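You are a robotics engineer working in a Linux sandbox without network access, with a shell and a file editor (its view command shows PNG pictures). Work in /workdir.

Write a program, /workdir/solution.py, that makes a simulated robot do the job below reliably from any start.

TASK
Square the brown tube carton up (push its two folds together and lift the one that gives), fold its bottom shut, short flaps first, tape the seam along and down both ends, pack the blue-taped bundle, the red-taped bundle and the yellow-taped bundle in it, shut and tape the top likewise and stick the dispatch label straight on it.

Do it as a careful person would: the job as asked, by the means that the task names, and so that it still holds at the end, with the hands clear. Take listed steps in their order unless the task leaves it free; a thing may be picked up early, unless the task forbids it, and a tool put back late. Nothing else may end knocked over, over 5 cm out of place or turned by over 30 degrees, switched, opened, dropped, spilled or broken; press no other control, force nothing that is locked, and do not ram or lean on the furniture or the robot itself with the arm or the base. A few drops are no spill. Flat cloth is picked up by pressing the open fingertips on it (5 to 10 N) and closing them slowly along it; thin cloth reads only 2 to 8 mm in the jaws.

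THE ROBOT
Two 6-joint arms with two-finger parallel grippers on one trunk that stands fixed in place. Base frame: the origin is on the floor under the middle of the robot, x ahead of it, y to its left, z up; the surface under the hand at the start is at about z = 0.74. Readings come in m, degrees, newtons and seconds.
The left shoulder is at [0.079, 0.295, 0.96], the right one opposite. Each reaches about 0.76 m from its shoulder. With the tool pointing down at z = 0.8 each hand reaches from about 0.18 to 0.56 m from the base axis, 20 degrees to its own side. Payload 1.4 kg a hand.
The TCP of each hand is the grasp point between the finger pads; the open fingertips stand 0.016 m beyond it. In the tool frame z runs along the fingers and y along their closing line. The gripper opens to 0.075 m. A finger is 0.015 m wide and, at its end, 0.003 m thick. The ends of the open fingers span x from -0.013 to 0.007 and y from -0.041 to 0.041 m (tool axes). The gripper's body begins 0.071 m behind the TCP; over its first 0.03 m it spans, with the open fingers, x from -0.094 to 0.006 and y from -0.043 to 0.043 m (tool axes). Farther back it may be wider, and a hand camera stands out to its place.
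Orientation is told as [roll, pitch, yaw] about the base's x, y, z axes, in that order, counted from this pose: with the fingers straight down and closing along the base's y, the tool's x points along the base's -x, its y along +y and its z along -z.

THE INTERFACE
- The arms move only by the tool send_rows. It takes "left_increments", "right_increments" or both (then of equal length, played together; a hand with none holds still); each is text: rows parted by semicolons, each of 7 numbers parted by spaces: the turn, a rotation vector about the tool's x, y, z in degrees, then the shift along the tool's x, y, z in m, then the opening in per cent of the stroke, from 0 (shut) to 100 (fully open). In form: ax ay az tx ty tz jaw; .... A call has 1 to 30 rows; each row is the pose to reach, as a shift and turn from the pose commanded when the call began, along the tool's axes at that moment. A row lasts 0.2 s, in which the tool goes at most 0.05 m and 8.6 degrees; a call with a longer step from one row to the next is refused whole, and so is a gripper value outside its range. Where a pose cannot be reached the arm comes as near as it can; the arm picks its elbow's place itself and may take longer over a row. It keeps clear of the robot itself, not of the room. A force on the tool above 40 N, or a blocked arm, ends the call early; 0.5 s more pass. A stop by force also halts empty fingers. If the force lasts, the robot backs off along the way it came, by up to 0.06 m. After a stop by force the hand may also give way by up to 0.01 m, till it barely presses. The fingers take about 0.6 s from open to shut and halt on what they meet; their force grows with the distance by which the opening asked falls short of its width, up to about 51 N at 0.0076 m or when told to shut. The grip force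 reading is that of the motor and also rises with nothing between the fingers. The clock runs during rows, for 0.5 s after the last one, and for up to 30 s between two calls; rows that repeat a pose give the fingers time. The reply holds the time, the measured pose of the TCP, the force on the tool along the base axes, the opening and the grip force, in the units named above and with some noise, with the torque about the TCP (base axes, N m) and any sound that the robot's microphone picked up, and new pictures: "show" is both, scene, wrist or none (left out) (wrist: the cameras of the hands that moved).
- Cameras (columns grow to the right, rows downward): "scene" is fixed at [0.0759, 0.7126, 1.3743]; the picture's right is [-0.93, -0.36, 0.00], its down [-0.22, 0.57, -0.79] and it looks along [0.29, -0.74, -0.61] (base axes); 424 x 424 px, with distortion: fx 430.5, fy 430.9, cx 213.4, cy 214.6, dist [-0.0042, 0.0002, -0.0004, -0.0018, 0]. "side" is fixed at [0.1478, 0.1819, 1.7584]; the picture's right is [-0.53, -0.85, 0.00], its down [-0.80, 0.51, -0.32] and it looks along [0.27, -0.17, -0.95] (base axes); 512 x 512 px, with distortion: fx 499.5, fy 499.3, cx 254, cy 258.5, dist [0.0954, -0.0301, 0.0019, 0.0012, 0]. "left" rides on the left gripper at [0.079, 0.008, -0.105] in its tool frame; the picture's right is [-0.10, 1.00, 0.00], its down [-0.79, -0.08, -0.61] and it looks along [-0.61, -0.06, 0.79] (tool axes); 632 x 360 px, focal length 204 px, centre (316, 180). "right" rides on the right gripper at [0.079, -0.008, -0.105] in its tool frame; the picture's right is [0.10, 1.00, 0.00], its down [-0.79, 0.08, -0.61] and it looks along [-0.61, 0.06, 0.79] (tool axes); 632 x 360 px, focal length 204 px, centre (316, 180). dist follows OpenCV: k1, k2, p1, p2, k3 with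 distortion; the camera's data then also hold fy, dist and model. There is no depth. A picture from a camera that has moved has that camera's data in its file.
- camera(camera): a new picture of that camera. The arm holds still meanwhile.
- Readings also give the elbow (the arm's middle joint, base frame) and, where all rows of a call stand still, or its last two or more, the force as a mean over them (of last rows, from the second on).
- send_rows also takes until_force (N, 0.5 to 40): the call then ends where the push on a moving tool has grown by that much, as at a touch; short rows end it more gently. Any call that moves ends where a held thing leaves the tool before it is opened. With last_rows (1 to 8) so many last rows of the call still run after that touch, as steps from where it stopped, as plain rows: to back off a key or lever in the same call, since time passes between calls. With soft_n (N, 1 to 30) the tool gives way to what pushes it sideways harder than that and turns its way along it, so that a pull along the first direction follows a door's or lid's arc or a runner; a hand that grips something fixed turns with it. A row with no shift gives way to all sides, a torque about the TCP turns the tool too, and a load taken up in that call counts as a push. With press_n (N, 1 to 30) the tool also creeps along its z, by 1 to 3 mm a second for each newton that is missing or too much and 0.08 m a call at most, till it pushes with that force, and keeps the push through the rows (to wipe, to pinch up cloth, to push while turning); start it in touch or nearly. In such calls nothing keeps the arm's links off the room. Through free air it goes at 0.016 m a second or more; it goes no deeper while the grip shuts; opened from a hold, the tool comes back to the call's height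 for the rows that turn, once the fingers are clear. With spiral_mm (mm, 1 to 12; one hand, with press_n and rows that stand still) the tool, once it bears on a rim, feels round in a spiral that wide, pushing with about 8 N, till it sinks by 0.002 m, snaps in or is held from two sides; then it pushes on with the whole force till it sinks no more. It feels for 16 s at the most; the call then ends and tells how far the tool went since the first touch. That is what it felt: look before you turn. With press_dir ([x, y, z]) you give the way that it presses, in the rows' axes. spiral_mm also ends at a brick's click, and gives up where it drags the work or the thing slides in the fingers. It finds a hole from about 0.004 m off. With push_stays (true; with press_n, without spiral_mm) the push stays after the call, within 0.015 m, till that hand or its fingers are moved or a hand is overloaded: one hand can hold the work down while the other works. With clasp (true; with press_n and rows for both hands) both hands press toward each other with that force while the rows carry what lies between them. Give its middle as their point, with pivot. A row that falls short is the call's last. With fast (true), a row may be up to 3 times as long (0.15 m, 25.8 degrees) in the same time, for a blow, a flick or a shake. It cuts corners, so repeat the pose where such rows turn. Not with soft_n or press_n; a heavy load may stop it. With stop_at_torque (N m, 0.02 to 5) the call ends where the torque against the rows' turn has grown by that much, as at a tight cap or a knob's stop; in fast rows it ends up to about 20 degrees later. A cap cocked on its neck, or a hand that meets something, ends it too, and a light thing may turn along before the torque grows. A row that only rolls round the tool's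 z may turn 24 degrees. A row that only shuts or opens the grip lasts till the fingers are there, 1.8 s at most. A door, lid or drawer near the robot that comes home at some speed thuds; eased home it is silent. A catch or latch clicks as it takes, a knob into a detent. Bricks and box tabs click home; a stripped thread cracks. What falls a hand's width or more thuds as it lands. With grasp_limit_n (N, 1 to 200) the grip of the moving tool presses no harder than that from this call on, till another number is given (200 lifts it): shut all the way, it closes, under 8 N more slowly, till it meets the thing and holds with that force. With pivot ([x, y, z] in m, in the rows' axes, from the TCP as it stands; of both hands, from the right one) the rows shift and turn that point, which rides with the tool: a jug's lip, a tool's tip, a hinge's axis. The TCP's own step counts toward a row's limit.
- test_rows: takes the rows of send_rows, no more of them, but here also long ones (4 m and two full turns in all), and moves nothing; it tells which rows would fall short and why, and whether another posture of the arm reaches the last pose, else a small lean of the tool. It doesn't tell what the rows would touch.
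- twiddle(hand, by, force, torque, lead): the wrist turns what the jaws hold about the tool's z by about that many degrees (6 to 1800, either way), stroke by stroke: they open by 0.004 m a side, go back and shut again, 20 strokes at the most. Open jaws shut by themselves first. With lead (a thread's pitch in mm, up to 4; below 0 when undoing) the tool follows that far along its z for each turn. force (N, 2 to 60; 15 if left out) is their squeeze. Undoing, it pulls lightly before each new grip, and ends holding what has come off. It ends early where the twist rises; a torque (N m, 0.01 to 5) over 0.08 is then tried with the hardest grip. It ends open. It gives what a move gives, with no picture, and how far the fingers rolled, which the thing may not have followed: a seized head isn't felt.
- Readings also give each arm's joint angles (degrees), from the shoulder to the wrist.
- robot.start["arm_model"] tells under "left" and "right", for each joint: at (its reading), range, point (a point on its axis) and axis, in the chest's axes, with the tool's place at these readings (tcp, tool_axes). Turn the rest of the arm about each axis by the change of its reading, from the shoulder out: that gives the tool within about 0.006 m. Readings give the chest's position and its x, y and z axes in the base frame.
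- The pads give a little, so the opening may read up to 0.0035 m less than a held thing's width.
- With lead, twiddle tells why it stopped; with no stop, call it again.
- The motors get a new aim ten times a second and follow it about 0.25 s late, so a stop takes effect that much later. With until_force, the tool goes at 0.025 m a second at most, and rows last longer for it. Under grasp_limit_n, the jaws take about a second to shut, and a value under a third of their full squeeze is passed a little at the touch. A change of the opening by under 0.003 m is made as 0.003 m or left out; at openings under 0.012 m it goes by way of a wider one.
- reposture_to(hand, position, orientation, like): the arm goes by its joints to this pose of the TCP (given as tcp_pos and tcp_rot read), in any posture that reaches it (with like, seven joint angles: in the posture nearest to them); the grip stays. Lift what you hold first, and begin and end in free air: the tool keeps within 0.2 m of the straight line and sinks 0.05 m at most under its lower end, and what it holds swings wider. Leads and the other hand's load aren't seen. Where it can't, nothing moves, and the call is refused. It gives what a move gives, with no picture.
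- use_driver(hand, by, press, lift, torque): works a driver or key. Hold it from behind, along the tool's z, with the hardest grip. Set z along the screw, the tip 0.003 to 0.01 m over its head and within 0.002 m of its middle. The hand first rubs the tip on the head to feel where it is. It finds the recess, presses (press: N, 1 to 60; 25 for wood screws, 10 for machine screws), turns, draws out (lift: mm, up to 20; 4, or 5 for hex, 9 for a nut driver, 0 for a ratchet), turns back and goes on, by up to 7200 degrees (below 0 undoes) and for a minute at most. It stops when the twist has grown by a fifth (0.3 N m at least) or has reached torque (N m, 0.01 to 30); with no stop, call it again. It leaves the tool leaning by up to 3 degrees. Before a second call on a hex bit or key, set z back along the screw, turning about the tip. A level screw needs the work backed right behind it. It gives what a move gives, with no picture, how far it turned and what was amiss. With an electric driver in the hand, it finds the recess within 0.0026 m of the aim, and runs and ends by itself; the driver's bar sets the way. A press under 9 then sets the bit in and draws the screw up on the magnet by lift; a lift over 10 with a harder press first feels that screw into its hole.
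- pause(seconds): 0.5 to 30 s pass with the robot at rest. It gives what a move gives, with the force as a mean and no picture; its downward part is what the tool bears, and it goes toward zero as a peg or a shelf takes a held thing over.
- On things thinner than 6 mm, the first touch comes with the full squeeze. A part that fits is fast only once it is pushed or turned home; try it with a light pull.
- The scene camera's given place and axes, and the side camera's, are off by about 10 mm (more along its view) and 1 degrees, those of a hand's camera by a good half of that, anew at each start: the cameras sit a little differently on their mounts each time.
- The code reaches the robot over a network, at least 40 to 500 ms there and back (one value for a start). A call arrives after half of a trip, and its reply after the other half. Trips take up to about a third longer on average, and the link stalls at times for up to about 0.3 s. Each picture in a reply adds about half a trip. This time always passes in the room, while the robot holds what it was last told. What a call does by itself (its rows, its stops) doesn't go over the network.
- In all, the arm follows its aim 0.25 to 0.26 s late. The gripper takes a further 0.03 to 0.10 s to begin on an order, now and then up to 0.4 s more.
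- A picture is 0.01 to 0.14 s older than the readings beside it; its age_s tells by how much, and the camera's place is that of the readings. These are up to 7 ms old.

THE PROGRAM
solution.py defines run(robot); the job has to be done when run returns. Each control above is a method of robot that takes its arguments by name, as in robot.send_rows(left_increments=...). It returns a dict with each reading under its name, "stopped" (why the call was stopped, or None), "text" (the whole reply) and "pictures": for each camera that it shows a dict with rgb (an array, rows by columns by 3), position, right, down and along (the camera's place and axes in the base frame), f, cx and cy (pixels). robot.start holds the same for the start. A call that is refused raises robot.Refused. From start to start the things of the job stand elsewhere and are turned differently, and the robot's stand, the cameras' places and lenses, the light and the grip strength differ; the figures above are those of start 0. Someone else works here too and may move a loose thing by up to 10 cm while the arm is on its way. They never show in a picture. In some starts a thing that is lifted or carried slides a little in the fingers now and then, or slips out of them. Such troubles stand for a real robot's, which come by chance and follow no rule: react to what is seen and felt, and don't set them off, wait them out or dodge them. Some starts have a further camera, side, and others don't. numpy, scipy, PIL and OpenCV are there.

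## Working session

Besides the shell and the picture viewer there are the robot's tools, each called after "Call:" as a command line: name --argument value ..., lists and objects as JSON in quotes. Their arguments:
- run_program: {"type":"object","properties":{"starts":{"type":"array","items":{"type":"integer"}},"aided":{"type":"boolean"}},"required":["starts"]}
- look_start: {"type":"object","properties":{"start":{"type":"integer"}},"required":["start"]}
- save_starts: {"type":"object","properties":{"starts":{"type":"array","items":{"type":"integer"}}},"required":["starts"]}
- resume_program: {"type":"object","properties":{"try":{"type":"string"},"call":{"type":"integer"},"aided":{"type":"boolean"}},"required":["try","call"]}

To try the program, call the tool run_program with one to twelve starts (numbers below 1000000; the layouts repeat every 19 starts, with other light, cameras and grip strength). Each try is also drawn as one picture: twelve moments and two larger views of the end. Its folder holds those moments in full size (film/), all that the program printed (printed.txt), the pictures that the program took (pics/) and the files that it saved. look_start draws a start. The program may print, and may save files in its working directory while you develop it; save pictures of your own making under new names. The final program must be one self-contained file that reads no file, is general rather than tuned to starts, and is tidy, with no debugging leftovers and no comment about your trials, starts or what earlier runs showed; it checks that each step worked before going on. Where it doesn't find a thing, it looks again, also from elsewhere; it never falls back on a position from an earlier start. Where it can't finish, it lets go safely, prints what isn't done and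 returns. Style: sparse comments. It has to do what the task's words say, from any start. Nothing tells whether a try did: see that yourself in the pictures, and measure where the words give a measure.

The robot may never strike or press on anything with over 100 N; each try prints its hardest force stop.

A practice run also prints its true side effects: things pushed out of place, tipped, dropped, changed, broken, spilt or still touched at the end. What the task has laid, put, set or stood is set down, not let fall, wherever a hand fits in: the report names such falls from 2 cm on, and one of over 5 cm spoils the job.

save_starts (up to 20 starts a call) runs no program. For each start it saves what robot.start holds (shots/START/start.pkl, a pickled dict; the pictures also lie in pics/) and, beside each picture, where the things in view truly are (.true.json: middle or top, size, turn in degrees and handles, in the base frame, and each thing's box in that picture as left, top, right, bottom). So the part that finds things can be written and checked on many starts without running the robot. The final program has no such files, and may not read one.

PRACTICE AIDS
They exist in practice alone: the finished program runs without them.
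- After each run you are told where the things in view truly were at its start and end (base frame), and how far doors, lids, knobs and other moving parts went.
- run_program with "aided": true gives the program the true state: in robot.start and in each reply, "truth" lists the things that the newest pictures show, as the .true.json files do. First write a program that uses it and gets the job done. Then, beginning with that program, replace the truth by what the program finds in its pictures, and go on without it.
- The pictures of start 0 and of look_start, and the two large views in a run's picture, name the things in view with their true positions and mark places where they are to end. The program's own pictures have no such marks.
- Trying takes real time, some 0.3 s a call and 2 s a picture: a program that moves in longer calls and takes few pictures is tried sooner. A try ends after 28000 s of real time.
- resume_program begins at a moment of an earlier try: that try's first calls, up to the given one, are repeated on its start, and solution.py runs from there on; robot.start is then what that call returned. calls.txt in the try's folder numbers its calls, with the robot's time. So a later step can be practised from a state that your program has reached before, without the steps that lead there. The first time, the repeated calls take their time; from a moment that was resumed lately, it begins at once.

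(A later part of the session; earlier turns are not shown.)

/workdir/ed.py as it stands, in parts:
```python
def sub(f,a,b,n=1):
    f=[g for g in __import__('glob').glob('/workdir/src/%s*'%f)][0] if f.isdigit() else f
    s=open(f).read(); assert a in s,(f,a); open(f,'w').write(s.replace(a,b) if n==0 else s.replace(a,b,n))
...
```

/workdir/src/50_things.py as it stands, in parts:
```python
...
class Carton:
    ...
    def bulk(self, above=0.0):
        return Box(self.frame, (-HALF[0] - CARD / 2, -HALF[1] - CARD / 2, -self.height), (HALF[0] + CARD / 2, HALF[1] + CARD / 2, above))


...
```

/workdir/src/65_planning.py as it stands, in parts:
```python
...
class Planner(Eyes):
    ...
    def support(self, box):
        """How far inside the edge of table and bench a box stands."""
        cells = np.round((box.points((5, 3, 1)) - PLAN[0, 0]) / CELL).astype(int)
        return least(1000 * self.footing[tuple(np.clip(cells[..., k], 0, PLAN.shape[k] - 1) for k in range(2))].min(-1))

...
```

```bash
cd /workdir && cat src/80_closing.py
```

```text
# ---------------------------------------------------------------- folding the flaps

FOLDING_SPOTS = dict(x=(0.28, 0.39, 0.58), y=(-0.2, 0.02, 0.25), yaw=(65, 97, 125))
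TAPING_SPOTS = dict(x=(0.28, 0.44, 0.62), y=(-0.32, -0.04, 0.25), yaw=(100, 145, 185))


class Folding(Opening):
    @plan(swing=(-20, 0, 20), lean=(66, 72, 76), along=(-0.02, 0, 0.02))
    def creasing(self, carton, k, c):
        hand, R = "left" if k else "right", carton.wall(k).R @ aim(c.swing, c.lean)

        def edge(angle):
            return with_point(EDGE, carton.flap(k, angle) @ vec(0, c.along, FLAP - 0.002), R)

        arm = self.stance(hand, edge(column(0, 0, 40, 80)).moved(z=column(0.04, 0, 0, 0)))
        ease = least(self.ease(arm), 10 + self.ease(arm, avoid=[*carton.walls(), carton.leaf(1), carton.leaf(3)]))
        return SimpleNamespace(ease=ease, hand=hand, edge=edge, ready={hand: (edge(carton.flaps[k]).moved(z=0.04), 0)})

    def crease(self, k):
        """From across the carton, the fingers' sloping edge bears down on a short flap, which slides inward along it."""
        m = self.prepare(self.creasing, k)
        hand, first = m.hand, self.carton.flaps[k]
        angles = np.linspace(first, 82, 9)
        down = m.edge(angles)
        self.move(0.1, **{hand: m.edge(first).moved(z=0.008)})
        self.move(0.05, **{hand: pushing(hand, down, np.interp(angles - first, (0, 10, 35), (3, 5, 7))[:, None] * down.R[:, 0], EDGE)})
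        jammed = norm(self.felt(hand, EDGE)) > 11
        self.move(0.1, **{hand: [m.edge(vec(65, 45, 25)), m.edge(10).moved(z=0.04)]})
        if jammed:
            self.leaning = {1: -3, 3: -3}
            raise Trouble("a short flap has caught on a long one")
        self.bend(**{OTHER[hand]: 52})
        self.review([hand], *self.guesses())

    def bend(self, **angles):
        self.place(self.carton.but(flaps=[angles.get(name, angle) for name, angle in zip(SIDES, self.carton.flaps)]))

    # ------------------------------------------------------------ the long flaps, pinched

    def pinching(self, carton, k, hand, c, last):
        side, first = 1 if (k == 3) == (hand == "left") else -1, carton.flaps[k]
        astride = np.clip((SPAN[k] + 0.012 - c.along - 0.045 * sin(c.lean)) / 0.008, 0, 1)
        rise = astride * np.maximum(0, 0.037 - 0.045 * cos(c.lean))

        def grip(angle, at=carton.at, off=0.0):
            """Right off, the fingers are past the flap's end or else over its edge."""
            return pinch(carton.but(at=at).flap(k, angle), side * c.along, 0.058 + off * rise, -side, c.lean).along(z=-0.045 * off)

        arm = self.stance(hand, grip(first + column(0, 0, 0.5, 1) * (last - first), off=column(1, 0, 0, 0)), 20)
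        ease = self.ease(arm, avoid=[carton.leaf(4 - k)], touch=[*carton.walls(), carton.leaf(0), carton.leaf(2)])
        return SimpleNamespace(ease=ease, k=k, hand=hand, grip=grip, ready={hand: (grip(first, off=1), 40)})

    def roll(self, m, angles, down):
        self.move(0.05, 20, **{m.hand: pushing(m.hand, m.grip(vec(*angles), self.carton.at), -np.reshape(down, (-1, 1)) * UP)})
        if not 0.001 < self.width(m.hand) < 0.008:
            raise Trouble("the flap is not in the fingers")

    def nip(self, m):
        self.move(0.06, **{m.hand: m.grip(self.carton.flaps[m.k])})
        self.grip(m.hand, 0)
        self.roll(m, [self.carton.flaps[m.k]], 0)

    def leave(self, m, angle):
        self.move(0.05, 20, **{m.hand: m.grip(angle, self.carton.at)})
        self.grip(m.hand, 30)
        self.move(0.08, **{m.hand: m.grip(angle, self.carton.at, 1)})
        self.bend(**{SIDES[m.k]: angle})
        self.review([m.hand], *self.guesses())

    @plan(lean=(40, 74, 95), along=(0.07, 0.088, 0.1), swing=(-8, 0, 18), last=(56, 75, 75))
    def trapping(self, carton, c):
        def across(angle, lean, out=0.0):
            return with_point(LENS, carton.flap(2, angle).moved(z=CARD) @ vec(0.002 + out, -0.015, 0.058), carton.frame.R @ aim(c.swing, lean))

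        m = self.pinching(carton, 3, "left", c, c.last)
        m.across, m.away = across, across(90, 46).moved(*np.moveaxis(toward(carton.at, column(0, -0.05), column(0.015, 0.03), column(0.03, 0.1)), -1, 0))
        right = self.stance("right", across(column(40, 70, 100, 100), column(72, 78, 40, 40), column(0.035, 0, 0, 0)))
        m.ease = least(m.ease, 8 + self.ease(self.stance("left", m.grip(column(0, 0, 0, 40))), right), self.ease(self.stance("right", m.away)))
        m.ready["right"] = (across(carton.flaps[2] - 8, 72, 0.03), 0)
        return m

    def trap(self):
        """The right hand holds both short flaps down, with its tip and its camera, while the left rolls the far flap over them."""
        m = self.prepare(self.trapping)
        self.nip(m)
        angles, leans, forces = np.array([(40, 72, 0), (55, 75, 3), (70, 78, 4), (85, 78, 4), (90, 62, 4), (95, 46, 5), (100, 40, 5)], float).T
        self.move(0.05, 20, right=pushing("right", m.across(angles, leans), -forces[:, None] * self.carton.flap(2, angles).R[..., 0], LENS))
        self.roll(m, np.linspace(self.carton.flaps[3], 40, 5), 7)
        self.move(0.1, right=m.away)
        self.roll(m, (*np.linspace(48, m.c.last, 4), m.c.last, 50, 42), (7, 8, 9, 9, 9, 5, 2.5))
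        self.bend(left=86, right=86)
        self.leave(m, 32)

    @plan(lean=(20, 74, 95), along=(0.04, 0.088, 0.1), last=(56, 68, 68))
    def rolling(self, carton, k, hand, c):
        return self.pinching(carton, k, hand, c, c.last)

    def roll_in(self, k, hand):
        m = self.prepare(self.rolling, k, hand)
        self.nip(m)
        self.roll(m, (*np.linspace(self.carton.flaps[k], m.c.last, 8), m.c.last, 50, 40), (6, 8, *[9] * 7, 5, 2))
        self.leave(m, 30)

    @plan(lean=(-10, 45, 85), along=(-0.02, 0.05, 0.09))
    def spreading(self, carton, k, hand, c):
        m = self.pinching(carton, k, hand, c, -30)
        arm = self.stance(hand, m.grip(carton.flaps[k], off=column(1, 0.5, 0)), 40)
        m.ease = least(m.ease, self.ease(arm, avoid=[carton.leaf(0), carton.leaf(2)]))
        return m

    def spread(self, k, hand):
        """Bends a long flap outward, out of the short flaps' way."""
        m = self.prepare(self.spreading, k, hand)
        self.leaning[k] += 5
        self.nip(m)
        self.roll(m, (0, -10, -20, -30, -30, -15), (3, 5, 7, 7, 7, 3))
        self.leave(m, -5)

    @plan(lean=(10, 74, 95), along=(0.03, 0.088, 0.1))
    def hauling(self, carton, k, hand, goal, c):
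        angle = 48 * (carton.flaps[k] > 15)
        m, on_way = self.pinching(carton, k, hand, c, angle), carton.but(at=carton.at.blend(goal, column(0.25, 0.5, 0.75, 1)))
        arms = self.stance(hand, m.grip(angle, on_way.at)), self.stance(hand, m.grip(carton.flaps[k], goal, column(0, 1)), 30)
        m.ease, m.angle = least(m.ease, *map(self.ease, arms), self.room(on_way.bulk(0.06)), self.support(on_way.bulk()) + 40), angle
        return m

    def haul(self, k, hand, goal):
        """Takes the carton along by a flap; an open tube would be drawn askew, so it is carried."""
        m = self.prepare(self.hauling, k, hand, goal)
        lifted = not m.angle and not self.carton.sealed
        self.nip(m)
        for _ in range(3):
            at = self.carton.at
            far, turned = at.gap(goal)
            if far < 0.008 and turned < 2.5:
                break
            pull = 5.0 * self.carton.sealed * unit(goal.p - at.p) * min(1.0, far / 0.01) + (1.0 if lifted else -2.5) * UP
            on_way = m.grip(m.angle, at.blend(goal, np.linspace(0, 1, 9))).moved(z=0.015 * lifted)
            self.move(0.06, 20, **{hand: pushing(hand, on_way, pull)})
            self.place(self.carton.but(at=goal))
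            self.roll(m, [m.angle], 0 if lifted else 2.5)
            grip, tool, angle = goal.inv() @ m.grip(m.angle, goal), self.tool(hand), self.carton.flaps[k]
            yaw = (tool @ grip.inv()).yaw
            self.place(self.carton.but(at=spot(*(tool.p - rz(yaw) @ grip.p)[:2], yaw)))
            self.bend(**{SIDES[k]: m.angle})
            if not self.inspect([hand], 1.5):
                raise Trouble("the carton has not followed")
            self.bend(**{SIDES[k]: angle})
        self.leave(m, self.carton.flaps[k])

    def stands_well(self, uses, enough=5, **ranges):
        """Tells whether the open carton's spot suits these uses; if not, hauls it to a better one."""
        eases = {(k, hand): self.best(self.hauling, self.carton, k, hand, self.carton.at).ease for k in (3, 1) for hand in HANDS}
        k, hand = (3, "left") if eases[3, "left"] > 5 else max(eases, key=eases.get)
        return self.well_placed(uses, enough, self.hauling, self.haul, k, hand, **ranges)

    @plan(along=(-0.06, 0, 0.06, 2), left_swing=(-88, 45, 88, 1), right_swing=(-88, 45, 88, 1), left_lean=(15, 40, 70), right_lean=(15, 40, 70))
    def flattening(self, carton, c):
        def tip(hand, share, out=0.0):
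            k, along, R = (3, c.along, aim(180 + c.left_swing, c.left_lean)) if hand == "left" else (1, -c.along, aim(180 + c.right_swing, c.right_lean))
            flap = carton.flap(k, carton.flaps[k] + share * (90 - carton.flaps[k]))
            return with_point(TIP, flap @ vec(0.005 + out, along, 0.052), carton.wall(k).R @ R), -flap.R[..., 0]

        arms = [self.stance(hand, tip(hand, column(0, 0, 1), column(0.025, 0, 0))[0]) for hand in HANDS]
        return SimpleNamespace(ease=self.ease(*arms, touch=carton.boxes()), tip=tip, ready={hand: (tip(hand, 0, 0.025)[0], 0) for hand in HANDS})

    def flatten(self):
        """Pressed right down from both sides at once, the long flaps spring back less far."""
        m = self.prepare(self.flattening)
        shares, forces = column(0, 0.2, 0.4, 0.6, 0.8, 1, 1, 1, 0.7, 0.45, 0.3), column(0, 2.5, 5, 7, 8, 10, 13, 13, 5, 1.5, 0)
        paths = {hand: m.tip(hand, shares) for hand in HANDS}
        self.move(0.05, **{hand: [pushing(hand, pose, forces[..., None] * inward), m.tip(hand, 0.3, 0.035)[0]] for hand, (pose, inward) in paths.items()})
        self.bend(near=50, far=50)
        self.review(HANDS, *self.guesses())

    def folding_uses(self, carton):
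        creased = carton.but(at=carton.at.turned(rz(0 if carton.sealed else -5)), flaps=CREASED)
        return [(self.creasing, carton, 2), (self.creasing, carton, 0), (self.trapping, creased)]


# ---------------------------------------------------------------- taping

NOSE = ROLLER + GUN_MIDDLE * UP
GUN_UPRIGHT = np.array([[-1.0, 0, 0], [0, 0, 1], [0, 1, 0]])

# Where the roller's axis is when it touches an end wall or the top, and how far down the ends it goes.
END, TOP, LOWEST = LENGTH / 2 + CARD + 0.012, CARD / 2 + 0.012, -0.058

# The roller's way: place along the seam, height, the gun's tilt, and the push along and down. It rounds the edges lightly.
ONTO_THE_END = [(-END - 0.015, LOWEST, 75, 0, 0), (-END, LOWEST, 75, 1, 0), (-END, LOWEST, 75, 5.2, 0), (-END, -0.033, 75, 5.2, 0)]
OFF_THE_END = [(-END, -0.033, 75, 1, 0), (-END - 0.015, -0.033, 75, 0, 0)]
UP_THE_END = [(-END, -0.015, 75, 5.2, 0)]
ABOVE_THE_TOP = [(-END, -0.014, 75, 1, 0), (-END, 0.009, 75, 0, 0), (-0.128, TOP + 0.004, 75, 0, 0), (-0.114, TOP + 0.004, 74, 0, 0)]
ONTO_THE_TOP = [(-0.11, TOP, 73, 0, 1), (-0.105, TOP, 73, 0, 7.5), (-0.065, TOP, 72, 0, 7.5), (-0.025, TOP, 70, 0, 7.5)]
ALONG_THE_TOP = [(0.02, TOP, 60, 0, 7.5), (0.06, TOP, 48, 0, 7.5), (0.095, TOP, 38, 0, 7.5)]
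OVER_THE_EDGE = [(0.109, TOP, 35, 0, 7), (0.109, TOP, 35, 0, 1), (0.133, TOP + 0.002, 32, 0, 0), (END + 0.008, 0.004, 30, 0, 0), (END + 0.008, -0.012, 30, 0, 0)]
ROUND_THE_EDGE = [(END, -0.012, 30, -1, 0), (END, -0.014, 30, -5.7, 0), (END, -0.026, 30, -5.7, 0)]
DOWN_THE_END = [(END, LOWEST, 30, -5.7, 0)]
CUTTING = [(END, LOWEST, tilt, -5, 0) for tilt in (44, 52, 58, 64)]

# The joints' friction sets the roller this far aside where it turns toward the top or the last end.
DRIFT = 0.0045

# The left fingers gather the long flaps: their height, their push and their opening. They brace a share of their push against the roller's.
GATHERING = [(0.062, 0, 100), (0.045, 6, 100), (0.035, 9, 75), (0.025, 11, 58), (0.015, 11, 45), (0.008, 11, 35)]
BRACE = 0.13
GUN_SPOTS = dict(x=(0.22, 0.75), y=(-0.65, 0.0), yaw=(-60, 150))
GUN_LEANS = (-18, -9, 0, 10)


def gun_grip(backward, lean, along=-0.061):
    return Pose(vec(along, -0.017, GUN_MIDDLE - 0.006), aim(180 * backward, lean))


class Taping(Folding):
    @plan(along=(-0.14, -0.075, -0.07, 8), lean=(-10, 10, 50))
    def turning(self, at, goal, c):
        grip, on_way = gun_grip(False, c.lean, c.along), at.blend(goal, column(0, 0, 0.33, 0.66, 1, 1))
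        arm = self.stance("right", on_way.moved(z=column(0.05, 0, 0, 0, 0, 0.05)) @ grip, GUN.jaw)
        boxes = GUN.boxes(at.blend(goal, column(0.33, 0.66, 1)))
        clear = [8 + 1000 * self.carton.bulk(FLAP).distance(box.points((3, 2, 1))).min(-1) for box in boxes]
        ease = least(self.ease(arm, avoid=self.boxes["carton"], without=[GUN.name]) + 5, *clear, *[self.room(box, [GUN.name]) for box in boxes],
                     self.support(Box(on_way, (-0.03, -0.04, 0), (0.09, 0.05, 0))),
                     2 * self.stance("right", at @ grip, GUN.jaw).gap(Box(at, (-0.02, -0.043, 0), (0.09, 0.064, 0.056))) - 6)
        return SimpleNamespace(ease=ease, grip=grip, ready={"right": ((at @ grip).moved(z=0.05), GUN.jaw)})

    @plan(lean=(GUN_LEANS[0], 0, GUN_LEANS[-1]))
    def wielding(self, at, later, c):
        grip = gun_grip(True, c.lean)
        arm = self.stance("right", at.moved(z=column(0.08, 0)) @ grip, GUN.jaw)
        ease = least(self.ease(arm, avoid=self.boxes["carton"], without=[GUN.name]), np.interp(c.lean, GUN_LEANS, later))
        return SimpleNamespace(ease=ease, grip=grip, ready={"right": ((at @ grip).moved(z=0.06), GUN.jaw)})

    def turn_gun(self, goal):
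        """Draws the gun along the table by its handle."""
        grip = self.grasp(GUN, self.turning, goal).grip
        at = self.at[GUN.name]
        self.hold("right", grip, GUN.balls, GUN.weight / 3)
        self.move(0.05, 20, right=at.blend(goal, np.linspace(0, 1, 5)) @ grip)
        self.hold("right")
        self.exact(0.003, right=goal @ grip)
        self.lay(GUN, goal)

    def gun_spot(self, uses, yaw):
        wished = (*self.at[GUN.name].p[:2], yaw)
        return self.best_spot(uses, **{name: (low, wish, high) for (name, (low, high)), wish in zip(GUN_SPOTS.items(), wished)})

    def bring_gun(self, goal):
        """Where one draw will not do, it takes two."""
        at = self.at[GUN.name]
        direct = self.best(self.turning, at, goal).ease
        if direct < 0:
            halfway, ease = self.gun_spot(lambda via: [(self.turning, at, via), (self.turning, via, goal)], at.yaw)
            if ease > direct + 3:
                self.turn_gun(halfway)
        self.turn_gun(goal)

    def take_gun(self):
        """Taping needs the hand the other way round on the handle than the gun's place allows, so it is turned first."""
        at, later = self.at[GUN.name], [self.best(self.taping, self.carton, lean=lean).ease for lean in GUN_LEANS]
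        ease = self.best(self.wielding, at, later).ease
        if ease < min(6, max(later) - 4):
            goal, better = self.gun_spot(lambda goal: [(self.turning, at, goal), (self.wielding, goal, later)], 65)
            if better < 0:
                goal, better = self.gun_spot(lambda goal: [(self.turning, goal, goal), (self.wielding, goal, later)], 65)
            if better > ease + 4:
                self.bring_gun(goal)
        self.lift(GUN, self.wielding, later)

    @plan(lean=(-12, 0, 12), astride_at=(0.05, 0.06, 0.085), astride_swing=(-25, 0, 25), astride_lean=(30, 40, 72),
          aside_at=(-0.05, 0.01, 0.04), aside_off=(0.02, 0.02, 0.045), aside_swing=(-25, 30, 85), aside_lean=(15, 35, 72))
    def taping(self, carton, c):
        frame, grip = carton.frame, self.grips.get(GUN.name) or gun_grip(True, c.lean)
        usual = self.grips.get(GUN.name) or gun_grip(True, np.mean(c.lean))
        held = np.column_stack([usual.inv() @ GUN.balls[:, :3], GUN.balls[:, 3]])

        def gun(x, z, tilt, y=0.0):
            return frame @ with_point(NOSE, vec(x, y, np.maximum(z, LOWEST + 0.006 * carton.sealed)), ry(-np.asarray(tilt)) @ GUN_UPRIGHT) @ grip

        def astride(z):
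            off_middle = FLAP * (sin(carton.flaps[3]) - sin(carton.flaps[1])) / 2 * np.clip(z / 0.045, 0, 1)
            return frame @ with_point(TIP, vec(c.astride_at, off_middle, z), aim(180 + c.astride_swing, c.astride_lean))

        def aside(z, out=0.0):
            return frame @ with_point(TIP, vec(c.aside_at, -np.maximum(c.aside_off, out), z), aim(90 + c.aside_swing, c.aside_lean))

        def orders_apart(holding, way, slant):
            x, z, tilt, along, down = [column(*values) for values in zip(*way)]
            right = strained("right", solve("right", gun(x, z, tilt))[0], toward(carton.at, along, 0, -down), usual.inv() @ NOSE)
            left = Stance("left", strained("left", solve("left", holding)[0], column(8, 16)[..., None, None] * toward(carton.at, slant, 0, -1)), 35)
            return *Stance("right", right, 29).apart(left), *left.gap(TRUNK[0])

        early = self.stance("right", gun(column(-0.175, -END, -0.122, -0.03), column(0, LOWEST, TOP, TOP), column(75, 75, 72, 70)), 29, held)
        late = self.stance("right", gun(column(-0.03, 0.04, 0.1, END + 0.008, END, END, END + 0.035), column(TOP, TOP, TOP, 0.004, LOWEST, LOWEST, -0.05),
                                        column(70, 55, 35, 30, 30, 57, 57)), 29, held)
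        ease = least(self.ease(early, self.stance("left", astride(column(0.09, 0.005, 0.005, 0.03)), 50)),
                     self.ease(late, self.stance("left", aside(column(0.04, 0.04, 0, 0, 0, 0, 0), column(0.085, 0.085, 0, 0, 0, 0, 0)))),
                     *orders_apart(astride(0.005), ONTO_THE_END[-1:] + ONTO_THE_TOP[-1:], 0),
                     *orders_apart(aside(0), OVER_THE_EDGE[:2] + ROUND_THE_EDGE[1:2] + DOWN_THE_END + CUTTING[1:2], BRACE))
        return SimpleNamespace(ease=ease, gun=gun, astride=astride, aside=aside, roller=grip.inv() @ NOSE,
                               ready={"right": (gun(-0.175, 0, 75), 0), "left": (astride(0.09), 100)})

    def pressed(self, m, way):
        x, z, tilt, along, down = np.array(way, float).T
        y = np.where(np.hypot(along, down) > 2, *self.trim[::-1]) - self.off_seam
        return pushing("right", m.gun(x, z, tilt, y), toward(self.carton.at, self.firmness * along, 0, -down), m.roller)

    def draw(self, m, way, speed=0.035):
        """Leads the roller along a way, steering out its sideways error. Gives the sounds: tape rips as it is laid, and snaps when cut or torn.

        An uncut strip would drag the carton along, so a stop does not end the way."""
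        self.sounds = []
        for k, step in enumerate(way):
            hold = norm(self.felt("left"))
            try:
                self.move(speed, 15, right=self.pressed(m, [step]))
            except Trouble:
                self.stops += 1
                if self.stops > 4 or not self.holds(GUN):
                    raise
                self.settle(*HANDS)
                if hold > 3:
                    self.bear_down("left", max(3, 0.8 * hold), self.pressed(m, way[k:]))
                continue
            error = (self.carton.frame.inv() @ self.tool("right") @ m.roller)[1] + self.off_seam
            self.trim[int(np.hypot(*step[3:]) > 2)] -= np.clip(0.6 * error, -0.006, 0.006)
        return self.sounds

    def sight_gun(self):
        """How far to the side of its reckoned place the left camera, looking along the seam, sees the gun."""
        views, gun, frame = self.views_of_load("right", "left"), self.tool("right") @ self.grips[GUN.name].inv(), self.carton.frame
        roll = adjust(lambda v: GUN.shapes(gun.moved(*v)), np.zeros(3), (0.008,) * 3, views, (14, 7, 4, 3))
        seam = frame.inv() @ self.fit(self.carton, views, 1, (8, 5, 3)).carton.frame @ vec(-END, 0, 0)
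        return np.clip(roll.values @ frame.R[:, 1] - seam[1], -0.012, 0.012) if roll.matched > 12 else 0.0

    def follow(self, m, axis, touched):
        """Takes the carton to be where the roller touches it: it may have slid, and the reckoning is a little off."""
        error = (self.carton.frame.inv() @ self.tool("right") @ m.roller)[axis] - touched
        self.place(self.carton.but(at=self.carton.at.along(*np.clip(error, -0.012, (0.05, 0, 0.012)) * np.eye(3)[axis])))
        return self.suited(self.taping, self.carton, m.c)

    def straddle(self, step, *given, **paths):
        """A step of the left hand is tried twice: the flaps may slip out from between its fingers, which stops a move but does no harm."""
        try:
            step(*given, **paths)
        except Trouble:
            self.settle(*HANDS)
            step(*given, **paths)

    def tape(self):
        """The left hand holds the long flaps down, then the carton, while the right draws the gun up, along and down."""
        self.take_gun()
        self.lay_tape()

    def start_strip(self, m):
        """The tape takes only where the roller is well in line with the seam."""
        seen = self.off_seam
        for self.off_seam in (seen, seen + 0.009, seen - 0.009):
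            sounds = self.draw(m, ONTO_THE_END[:2]) + self.draw(m, ONTO_THE_END[2:], 0.022)
            if "rip" in sounds:
                return sounds
            self.draw(m, OFF_THE_END)
        self.firmness = min(1.3, self.firmness + 0.1)
        raise Trouble("the tape does not take")

    def lay_tape(self):
        m, hold = self.prepare(self.taping), 14 if self.carton.sealed else 20
        self.check_grip(GUN)
        m = self.suited(self.taping, self.carton, m.c)
        self.off_seam, self.trim, self.stops = self.sight_gun(), np.zeros(2), 0
        for z, down, jaw in GATHERING if min(self.carton.flaps[1::2]) < 78 else [(0.012, 0, 35), (0.003, 5, 35)]:
            self.straddle(self.move, 0.05, jaw={"left": jaw}, left=pushing("left", m.astride(z), -down * UP))
        self.straddle(self.bear_down, "left", hold, self.pressed(m, ONTO_THE_END), toward(self.carton.at, -BRACE))
        foot, up = self.start_strip(m), self.draw(m, UP_THE_END, 0.02)
        m = self.follow(m, 0, -END)
        top = self.draw(m, ABOVE_THE_TOP[:1])
        self.straddle(self.bear_down, "left", 12, self.pressed(m, ABOVE_THE_TOP + ONTO_THE_TOP))
        top += self.draw(m, ABOVE_THE_TOP[1:])
        self.trim -= DRIFT
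        top += self.draw(m, ONTO_THE_TOP)
        self.straddle(self.move, 0.1, left=[m.astride(0.01), m.astride(0.035).along(z=-0.012)])
        self.straddle(self.move, 0.15, jaw={"left": 0}, left=m.aside(0.04, 0.085))
        self.place(self.carton.but(flaps=SHUT))
        self.inspect(["left"])
        top += self.draw(self.suited(self.taping, self.carton, m.c), ONTO_THE_TOP[-1:] + ALONG_THE_TOP)
        m = self.follow(m, 2, TOP)
        self.straddle(self.move, 0.1, left=[m.aside(0.025), m.aside(0.008), pushing("left", m.aside(0.002), -4 * UP)])
        self.straddle(self.bear_down, "left", hold, self.pressed(m, OVER_THE_EDGE + ROUND_THE_EDGE + DOWN_THE_END + CUTTING), toward(self.carton.at, BRACE))
        top += self.draw(m, OVER_THE_EDGE)
        self.trim[0] -= DRIFT
        down, tail = self.draw(m, ROUND_THE_EDGE, 0.03), self.draw(m, DOWN_THE_END, 0.02)
        cut = any("snap" in self.draw(m, [step]) for step in CUTTING)
        self.draw(m, [(END, LOWEST, 52, 0, 0), (END + 0.035, LOWEST + 0.01, 57, 0, 0)])
        self.move(0.2, left=[m.aside(0.005), m.aside(0.05)])
        self.place(self.carton.but(at=spot(*self.carton.at.p[:2], self.carton.at.yaw)))
        laid = [part.count("rip") >= pieces for part, pieces in ((foot + up, 2), (top, 8), (down + tail, 2))]
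        self.strip_whole = cut and all(laid) and "snap" not in up + top + down
        self.rest("left")
        self.lay(GUN, self.at[GUN.name])
        self.review(["left"], *self.guesses())
        if not self.taped():
            self.firmness = min(1.3, self.firmness + 0.1)
            raise Trouble("the tape does not run along the seam and down both ends")

    def taped(self):
        return self.strip_whole and min(self.carton.flaps) > 78

    def shut(self):
        left, near, right, far = self.carton.flaps
        if min(left, right) < 70:
            k = 2 if right < 25 else 0 if left < 25 else None
            leaning = [n for n, allowed in self.leaning.items() if self.carton.flaps[n] > allowed]
            if k is not None and leaning and max(near, far) < 25:
                hand = max(HANDS, key=lambda hand: self.best(self.spreading, self.carton, leaning[0], hand).ease)
                if self.stands_well(lambda carton: [(self.spreading, carton, leaning[0], hand)], 0, **FOLDING_SPOTS):
                    self.spread(leaning[0], hand)
            elif k is not None and far < 15:
                if self.stands_well(lambda carton: [(self.creasing, carton, k)], 0, **FOLDING_SPOTS):
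                    self.crease(k)
            elif self.stands_well(lambda carton: [(self.trapping, carton)], 2, **FOLDING_SPOTS):
                self.trap()
        elif min(near, far) < 15:
            k = 1 if near < far else 3
            hand = max(HANDS, key=lambda hand: self.best(self.rolling, self.carton, k, hand).ease)
            if self.stands_well(lambda carton: [(self.rolling, carton, k, hand)], 2, **FOLDING_SPOTS):
                self.roll_in(k, hand)
        elif self.stands_well(lambda carton: [(self.taping, carton), (self.flattening, carton)], 5, **TAPING_SPOTS):
            self.flatten() if sin(near) + sin(far) < 1.38 else self.tape()

    def folding_spot(self, lying, hand, *more):
        def uses(at):
            upright = Carton(at, 90, OPEN, lying.sealed)
            return [*self.folding_uses(upright), (self.standing, lying, hand, at), *[(method, upright) for method in more]]

        return self.best_spot(uses, **FOLDING_SPOTS)

    def raise_up(self, *more):
        if self.carton.corner < 68:
            return self.open_up()
        hand = "right" if self.best(self.grasping, self.carton, "right").ease > 5 else max(HANDS, key=lambda hand: self.best(self.grasping, self.carton, hand).ease)
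        self.stand(hand, self.folding_spot(self.carton, hand, *more)[0])

    def stand_up(self, *more):
        self.persist(lambda: not isinstance(self.carton, Lying), lambda: self.raise_up(*more))

    def close(self):
        self.strip_whole, self.firmness = False, 1.1 if self.carton.sealed else 1.0
        self.leaning = dict.fromkeys((1, 3), 6.5 if self.carton.sealed else 3.4)
        self.persist(self.taped, self.shut, 8)
```

```bash
cd /workdir && cat src/65_planning.py
```

```text
# ---------------------------------------------------------------- planning

EITHER = (-1, 0, 1, 0)


def plan(**ranges):
    """Marks a method that works a motion out, and rates its ease, for values within these ranges."""
    def mark(method):
        method.ranges = ranges
        return method
    return mark


def sign(value):
    return np.where(value < 0, -1.0, 1.0)


class Planner(Eyes):
    def __init__(self, robot):
        super().__init__(robot)
        self.grips, self.homes, self.moves, self.confirmed, self.located = {}, {}, 0, None, None

    def best(self, method, *given, **ranges):
        return self.suited(method, *given, search(lambda c: [method(*given, c).ease], effort=2, **{**method.ranges, **ranges}))

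    def suited(self, method, *given):
        motion = method(*given)
        motion.c, motion.ease = given[-1], np.min(motion.ease)
        return motion

    def best_spot(self, uses, **ranges):
        """The spot that suits all its uses, each a planning method with its arguments. Gives the spot and its ease.

        Each spot tries several variants of each use; those that did well at good spots are bred on."""
        rng, stock, variants = np.random.default_rng(3), {}, 8

        def rated(spots):
            for k, (method, *given) in enumerate(uses(spot(*np.repeat(spots, variants, 0).T))):
                low, wished, high, _, named = spans(method.ranges)
                size = (len(spots) * variants, len(low))
                parents = rng.choice(stock.get(k, [wished]), size[0]) + rng.normal(size=size) * (high - low) * rng.choice((0, 0.04, 0.12), size)
                trials = np.where(rng.random(size) < (0.08 if stock else 0.7), rng.uniform(low, high, size), np.clip(parents, low, high))
                ease = method(*given, named(trials.T)).ease.reshape(-1, variants)
                yield np.column_stack([ease.max(1), trials.reshape(*ease.shape, -1)[np.arange(len(ease)), ease.argmax(1)]])

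        def score(c):
            fittest = [np.vstack(parts) for parts in zip(*map(rated, np.array_split(vec(c.x, c.y, c.yaw), len(c.x) // 60)))]
            eases = [trials[:, 0] for trials in fittest]
            good = np.argsort(-np.minimum(eases, 15).sum(0))[:len(c.x) // 4]
            stock.update({k: trials[good, 1:] for k, trials in enumerate(fittest)})
            return eases

        c = search(score, effort=2, **ranges)
        return spot(c.x, c.y, c.yaw), c.ease

    def well_placed(self, uses, enough, moving, move, *given, **ranges):
        """Tells whether the carton's spot suits some uses; if there is a clearly better one, moves it there instead."""
        carton = self.carton
        ease = min(self.best(*use).ease for use in uses(carton))
        if ease < max(enough - 4 * self.moves, -6):
            goal, better = self.best_spot(lambda at: [*uses(carton.but(at=at)), (moving, carton, *given, at)], **ranges)
            if better > ease + 4 and (np.array(carton.at.gap(goal)) > (0.012, 3)).any():
                self.moves += 1
                move(*given, goal)
                return False
        self.moves = 0
        return True

    def room(self, box, without=()):
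        """The ease for a thing that fills this box."""
        points = box.points((7, 5, 3))
        gaps = [np.minimum(other.distance(points).min(-1), box.distance(other.points()).min(-1)) for other in self.obstacles("carton", *without)]
        return least(*[8 + 1000 * gap for gap in gaps])

    def support(self, box):
        """How far inside the edge of table and bench a box stands."""
        cells = np.round((box.points((5, 3, 1)) - PLAN[0, 0]) / CELL).astype(int)
        return least(1000 * self.footing[tuple(np.clip(cells[..., k], 0, PLAN.shape[k] - 1) for k in range(2))].min(-1))

    # ------------------------------------------------------------ keeping track of things

    def place(self, carton):
        self.carton = carton
        self.boxes["carton"] = carton.boxes()

    def fit(self, guess, views, doubt, reaches):
        def carton(v):
            return guess.but(at=spot(*v[:3]), corner=v[3], flaps=v[4:])

        values = np.array([*guess.at.p[:2], guess.at.yaw, guess.corner, *guess.flaps])
        fit = adjust(lambda v: carton(v).shapes(), values, np.multiply((0.01, 0.01, 3, 3, 4, 4, 4, 4), doubt), views, reaches, finest=0.0016)
        fit.carton = carton(fit.values)
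        return fit

    def inspect(self, hands, doubt=1, enough=0.6):
        """Corrects the carton's place and shape from where the cameras are now. Tells whether they show it about as expected."""
        fit = self.fit(self.carton, self.shoot(*hands, *self.fixed), doubt, (20, 10, 5, 3))
        if fit.share > enough:
            self.place(fit.carton)
        return fit.share > enough

    def review(self, hands, *others):
        """Sees what has become of the carton: what was expected, or else one of the others."""
        if not self.inspect(hands, 2):
            self.locate(self.carton, *others)

    def locate(self, *guesses):
        """Looks for the carton with the hands clear, wherever near its guessed places it may be."""
        guesses = guesses or [self.carton]
        for attempt in range(3):
            views = []
            for hand in HANDS:
                target = guesses[0].frame @ vec(0, 0, -DEPTH / 2)
                if self.peer(hand, target, slope=(20, 55 - 12 * attempt, 80), distance=(0.25, 0.36, 0.6), avoid=self.wary(0.06)):
                    views += self.shoot(hand)
            views += self.shoot(*self.fixed)
            fits = [self.fit(guess, views, 3, (24, 12, 6, 3)) for guess in guesses]
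            if max(fit.share for fit in fits) < 0.75:
                shifts = np.arange(-0.15, 0.16, 0.03)
                trials = [guess.but(at=guess.at.moved(x, y).turned(rz(turn)))
                          for guess in guesses for x in shifts for y in shifts for turn in (-40, -20, 0, 20, 40)]
                trials.sort(key=lambda trial: -overlap(views, *trial.shapes()[0]))
                fits += [self.fit(trial, views, 4, (30, 20, 12, 6, 3)) for trial in trials[:5]]
            fit = max(fits, key=lambda fit: fit.share * fit.matched)
            if fit.share > 0.65 - 0.04 * attempt:
                self.located = fit.carton
                return self.place(fit.carton)
        raise Trouble("the carton cannot be made out")

    def wary(self, margin):
        points = np.vstack([box.points() for box in self.boxes["carton"]])
        return [Box(Pose(), points.min(0) - margin, points.max(0) + margin)]

    def check(self, thing, *hands):
        """Corrects a thing's place from where the cameras are now; if it has gone, finds it anew and says so."""
        at, views = self.at[thing.name], self.shoot(*hands, *self.fixed, screens=self.boxes["carton"])
        fit = adjust(lambda v: thing.shapes(spot(*v)), (*at.p[:2], at.yaw), (0.008, 0.008, 3), views, (14, 7, 4, 3))
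        if fit.share > thing.share and fit.matched > 15:
            self.note(thing, fit.values)
            return at.gap(self.at[thing.name])[0] < 0.015
        if at is self.confirmed:
            return True
        self.look_for(thing)
        self.confirmed = self.at[thing.name] if at.gap(self.at[thing.name])[0] < 0.01 else None
        return False

    def look_for(self, thing):
        near, views, screens = self.at[thing.name].p, [], self.boxes["carton"]
        for hand in sorted(HANDS, key=lambda hand: norm(ROOT[hand] - near)) * 2:
            if self.peer(hand, near, slope=(35, 50 if views else 70, 89), distance=(0.22, 0.33, 0.6), avoid=[LOW_DOWN]):
                more = self.shoot(hand, *self.fixed, screens=screens)
                views += more
                for some in (more, more[:1], views):
                    place = self.spy(thing, some, near)
                    if place is not None:
                        return self.note(thing, place)
        for more in self.sweep(screens):
            views += more
            place = self.spy(thing, views)
            if place is not None:
                return self.note(thing, place)
        raise Trouble("the %s is nowhere to be seen" % thing.name)

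    # ------------------------------------------------------------ getting there and away

    def rest(self, *hands):
        for hand in hands or HANDS:
            if self.aimed(hand).gap(REST[hand])[0] > 0.01:
                self.go(hand, REST[hand])

    def stand_by(self, motion):
        """Takes the hands to where a motion begins, and a hand that it does not use out of the way."""
        if motion.ease < -7:
            raise Trouble("there is no room for the arms")
        for hand in set(HANDS) - set(motion.ready):
            self.rest(hand)
        for hand, (pose, jaw) in motion.ready.items():
            jaw = self.jaw[hand] if self.load[hand][0] else jaw
            self.grip(hand, jaw)
            if not jaw and not self.load[hand][0] and self.width(hand) > 0.0015:
                raise Trouble("the fingers have caught on something")
            if self.stance(hand, pose, jaw, self.held[hand]).apart(self.stance(OTHER[hand])) < min(motion.ease, 30) - 2:
                self.rest(OTHER[hand])
            self.go(hand, pose)

    def prepare(self, method, *given, **ranges):
        """Plans a motion at the carton, goes to its beginning, and suits it to what is seen from there."""
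        motion = self.best(method, self.carton, *given, **ranges)
        self.stand_by(motion)
        expected = self.carton
        if not self.inspect(motion.ready, 1, 0.35 if expected is self.located else 0.5) or expected.at.gap(self.carton.at)[0] > 0.02:
            raise Trouble("the carton is not where it was")
        return self.suited(method, self.carton, *given, motion.c)

    def withdraw(self):
        """Lets go of the carton and draws the hands back from whatever they touch."""
        for hand in HANDS:
            self.settle(hand)
            if min(self.stance(hand).gap(box) for box in [TABLE_TOP, *self.obstacles("trunk")]) > 20:
                continue
            if 0.001 < self.width(hand) < 0.008:
                self.grip(hand, 40)
            tool, other = self.tool(hand), self.stance(OTHER[hand])
            away = lambda c: tool.along(z=-c.back).moved(z=c.up)

            def score(c):
                arm = self.stance(hand, away(c), self.jaw[hand], self.held[hand])
                return [self.ease(arm, beside=other, avoid=[TABLE_TOP, *self.boxes.get("carton", ())])]

            try:
                self.move(0.06, **{hand: away(search(score, back=(0, 0.05, 0.09), up=(0, 0.02, 0.12)))})
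            except Trouble:
                pass

    # ------------------------------------------------------------ carrying things

    def holds(self, thing):
        return self.width(thing.hand) > thing.widths[0]

    def grasp(self, thing, method, *given, **ranges):
        """Closes the fingers on a thing on the table."""
        hand = thing.hand
        for _ in range(5):
            motion = self.best(method, self.at[thing.name], *given, **ranges)
            self.stand_by(motion)
            if not self.check(thing, hand):
                continue
            self.homes.setdefault(thing.name, self.at[thing.name])
            pose = self.at[thing.name] @ motion.grip
            self.move(0.08, **{hand: [pose.moved(z=0.04), pose.moved(z=0.01)]})
            self.exact(0.002, **{hand: pose})
            if self.tool(hand).gap(pose)[0] < thing.leeway:
                self.grip(hand, 0, thing.squeeze)
            if self.holds(thing) and self.width(hand) < thing.widths[1]:
                self.grips[thing.name] = motion.grip
                self.hold(hand, motion.grip, thing.balls, thing.weight)
                del self.boxes[thing.name]
                return motion
            self.grip(hand, thing.jaw)
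            self.move(0.1, **{hand: pose.moved(z=0.06)})
            self.look_for(thing)
        raise Trouble("the %s cannot be taken hold of" % thing.name)

    def lift(self, thing, method, *given, **ranges):
        grip = self.grasp(thing, method, *given, **ranges).grip
        self.move(0.06, **{thing.hand: (self.at[thing.name] @ grip).moved(z=0.025)})
        self.check_grip(thing)

    def views_of_load(self, hand, *cameras):
        balls, self.held[hand] = self.held[hand], NOTHING
        views = self.shoot(*cameras)
        self.held[hand] = balls
        return views

    def check_grip(self, thing):
        """Sees how a carried thing has slid between the pads. A little is allowed for; after more it has to be taken anew."""
        views, tool, meant = self.views_of_load(thing.hand, thing.hand), self.tool(thing.hand), self.grips[thing.name]
        if not self.holds(thing):
            raise Trouble("the %s has slipped out" % thing.name)
        fits = [adjust(lambda v: thing.shapes(tool @ nudge(v) @ meant.inv()), (0, 0, down, 0, tilt, 0), (0.006, 0.002, 0.005, 1.5, 4, 1), views, (24, 12, 6, 3))
                for down, tilt in ((0, 0), (0.012, 0), (0.026, 0), (0, -12), (0, 12))]
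        fit = max(fits, key=lambda fit: fit.share * (1.25 if fit is fits[0] else 1))
        if fit.share > 0.4 and fit.matched > 15:
            self.grips[thing.name] = meant @ nudge(fit.values * (1, 0, 1, 0, 1, 0)).inv()
            self.hold(thing.hand, self.grips[thing.name], thing.balls, thing.weight)
            if norm(fit.values[:3]) > 0.012 or abs(fit.values[4]) > 7:
                raise Trouble("the %s has slid in the fingers" % thing.name)
        return fit

    def set_down(self, thing, pose, jaw):
        """Lowers a thing from just above its place, and lets go."""
        self.move(0.05, **{thing.hand: pose.moved(z=0.006)})
        self.hold(thing.hand)
        self.move(0.05, **{thing.hand: pose})
        self.grip(thing.hand, jaw)
        del self.grips[thing.name]

    def lay(self, thing, goal):
        pose = goal @ self.grips[thing.name]
        if self.aimed(thing.hand).gap(pose)[0] > 0.035:
            self.go(thing.hand, pose.moved(z=0.03))
        self.set_down(thing, pose, thing.jaw)
        self.note(thing, (*goal.p[:2], goal.yaw))
        self.move(0.1, **{thing.hand: pose.moved(z=0.06)})
        self.check(thing, thing.hand)

    def free_hands(self):
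        """Lays a carried thing back where it was, or finds it where it has fallen."""
        lost = {}
        for thing in (GUN, *BUNDLES):
            if thing.name in self.grips and not self.holds(thing):
                lost[thing.name] = self.tool(thing.hand) @ self.grips.pop(thing.name).inv()
                self.note(thing, (*lost[thing.name].p[:2], lost[thing.name].yaw))
                self.hold(thing.hand)
        self.withdraw()
        for thing in (GUN, *BUNDLES):
            if thing.name in self.grips:
                self.lay(thing, self.at[thing.name])
            elif thing.name in lost:
                self.look_for(thing)

    def guesses(self):
        carton = self.carton
        if isinstance(carton, Lying):
            return [carton] + [carton.but(corner=corner) for corner in (88, 45, 20, 4) if not carton.sealed]
        return [carton] + [carton.but(flaps=flaps) for flaps in FLAP_STAGES]

    def persist(self, done, advance, patience=6):
        """Takes step after step, looking afresh after any trouble, until the result is there."""
        troubles = []
        while len(troubles) < patience:
            try:
                if troubles:
                    self.free_hands()
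                    self.locate(*self.guesses())
                for _ in range(14):
                    if done():
                        return
                    advance()
                raise Trouble("the steps lead nowhere")
            except (Trouble, self.robot.Refused) as trouble:
                troubles.append(trouble)
        raise Trouble(troubles[-1])
```

```bash
cd /workdir && cat t3.py && cat go.py && cat ed.py
```

```text
from dry import *
from multiprocessing import Pool
class Dry(Labelling):
    def say(s,name,method,*given,**r):
        m=s.best(method,*given,**r); s.out.append('%s %.0f'%(name,m.ease))
        if m.ease<LOWEST: s.out.append('{'+why(s,method,*given,c=m.c)+'}')
        if m.ease<-7: raise Trouble('no room')
        return m
    def free_hands(s): raise KeyError('stuck')
    def slide(s,goal): s.say('slide'+sp(goal),s.sliding,s.carton,goal); s.place(s.carton.but(at=goal))
    def crack(s): s.say('crack',s.cracking,s.carton); s.cracked=True
    def square(s): s.say('sq',s.squaring,s.carton); s.place(s.carton.but(corner=88))
    def stand(s,hand,goal):
        s.say('stand'+hand[0]+sp(goal),s.standing,s.carton,hand,goal); s.place(Carton(goal,90,(0,0,0,5) if s.carton.sealed else (0,5,0,0),s.carton.sealed))
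    def crease(s,k): s.say('cr',s.creasing,s.carton,k); s.bend(**{SIDES[k]:52})
    def trap(s): s.say('trap',s.trapping,s.carton); s.bend(left=86,right=86,far=32)
    def roll_in(s,k,h): s.say('roll'+h[0],s.rolling,s.carton,k,h); s.bend(**{SIDES[k]:30})
    def haul(s,k,h,goal): s.say('haul%d%s'%(k,h[0])+sp(goal),s.hauling,s.carton,k,h,goal); s.place(s.carton.but(at=goal))
    def spread(s,k,h): s.say('spread%d'%k+h[0],s.spreading,s.carton,k,h); s.bend(**{SIDES[k]:-5})
    def flatten(s): s.say('flat',s.flattening,s.carton); s.bend(near=50,far=50)
    def turn_gun(s,goal): s.homes.setdefault(GUN.name,s.at[GUN.name]); s.say('gun'+sp(goal),s.turning,s.at[GUN.name],goal); s.note(GUN,(*goal.p[:2],goal.yaw))
    def lift(s,th,method,*g,**r): s.lean=s.say('lift',method,s.at[th.name],*g,**r).c.lean
    def lay_tape(s): s.say('tape',s.taping,s.carton,lean=s.lean); s.place(s.carton.but(flaps=SHUT)); s.strip_whole=True
    def topple(s): s.place(s.say('topple',s.toppling,s.carton).lying)
    def put_in(s,b,slot): s.say('take',s.taking,s.at[b.name],b,lean=(0,0,0)); slot or s.say('pack',s.packing,s.carton); s.packed.append(b.name); del s.boxes[b.name]
    def take_label(s,hand,m): s.say('label'+hand[0],s.labelling,s.carton,hand); return True
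    def lay_label(s,hand,m): s.label='laid'
    def wipe(s,place): s.say('wipe',s.wiping,s.carton,max(HANDS,key=lambda h:s.best(s.wiping,s.carton,h,place).ease),place); s.label='rubbed down'
    def rest(s,*a): pass
    def stick(s): s.label,s.label_grip,s.deeper="on feeder",{},0; s.persist(lambda: s.label=="rubbed down",s.advance_label,8)
def one(k):
    t=time.time(); job=world(k,Dry); job.out=[]; parked(job,[])
    try:
        job.square_up(); job.stand_up(); job.close(); job.turn_over(); job.stand_up(job.packing); job.pack(); job.close(); job.stick(); job.finish()
    except KeyError: job.out.append('STUCK')
    o=job.out
    if SHORT: o=[x for x in o if x[0]=='{' or x=='STUCK' or '(' in x and SHORT<2 or float(x.split()[-1])<6]
    return '%d: '%k+' '.join(o)+' %.0fs'%(time.time()-t)
import os
LOWEST=int(os.environ.get('LOW',0)); SHORT=int(os.environ.get('SHORT',2))
if __name__=='__main__':
    for s in Pool(2).imap(one,[int(a) for a in sys.argv[1:]] or range(19)): print(s,flush=True)
"""go.py 'stage;stage' [TRY CALL] ['stage;stage' TRY CALL ...]: builds a dev solution.py"""
import os,sys,glob,base64,zlib,re,py_compile
ALL='survey;clear_table;square_up;stand_up;close;turn_over;job.stand_up(job.packing);pack;close;stick;finish'
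def stages(s):
    s=s.replace('ALL',ALL)
    for k in range(12,0,-1): s=s.replace('FROM%d'%k,';'.join(ALL.split(';')[k:]))
    return s.split(';')
src=''.join(open(f).read() for f in sorted(glob.glob('src/*.py'))); job=re.findall(r'^class (\w+)',src,re.M)[-1]
a=sys.argv[1:]; cases=[]
if len(a)==1: cases=[(0.0,stages(a[0]),0,'')]
for s,run,call in zip(a[::3],a[1::3],a[2::3]):
    t=[float(l.split()[1]) for l in open('runs/%s/calls.txt'%run) if l.split()[0]==call][0]
    cases.append((t,stages(s),int(call),base64.b64encode(zlib.compress(open(glob.glob('runs/%s/**/ck_%s.pkl'%(run,call),recursive=True)[0],'rb').read())).decode()))
open('solution.py','w').write(src+open('dev/dev.py').read()+open('dev/runner.py').read()+(open(os.environ['EXP']).read() if 'EXP' in os.environ else '')+'VERBOSE=%s\nCHUNK=%s\nSHOW=%r\n'%(os.environ.get('V',1),os.environ.get('CHUNK',0),os.environ.get('SHOW',''))+'JOB=%s\nCASES=%r\n'%(job,cases))
py_compile.compile('solution.py',doraise=True)
def sub(f,a,b,n=1):
    f=[g for g in __import__('glob').glob('/workdir/src/%s*'%f)][0] if f.isdigit() else f
    s=open(f).read(); assert a in s,(f,a); open(f,'w').write(s.replace(a,b) if n==0 else s.replace(a,b,n))
def cut(f,a,b,new):
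    f=[g for g in __import__('glob').glob('/workdir/src/%s*'%f)][0] if f.isdigit() else f
    s=open(f).read(); i=s.index(a); j=s.index(b,i+1) if b else len(s); open(f,'w').write(s[:i]+new+s[j:])
```

```bash
cd /workdir && cat > e1.py <<'EOF'
from ed import *
sub('80','self.support(on_way.bulk()) + 40)','2 * self.support(on_way.bulk()) + 90)')
EOF
python3 e1.py && LOW=2 SHORT=1 timeout 560 python3 t3.py 3 11 | head -c 5000
```

```text
3: slide(0.48 0.12 -79) 21 standr(0.40 0.14 117) 6 trap 5 haul3l(0.54 -0.01 153) 23 gun(0.65 -0.20 57) 2 {turning 2 1:Rreach@0=-1 1:R.20-table@1=10} lift -8 {wielding -8 1:Rq6@0=-6 1:Rreach@0=-4} STUCK 62s
11: slide(0.47 0.18 -71) 42 standr(0.43 0.08 108) 25 haul3l(0.50 -0.04 157) 30 gun(0.64 -0.23 59) 16 slide(0.49 0.03 180) 8 standr(0.44 0.08 98) 25 haul3l(0.48 0.01 159) 23 gun(0.74 -0.11 50) 16 109s
```

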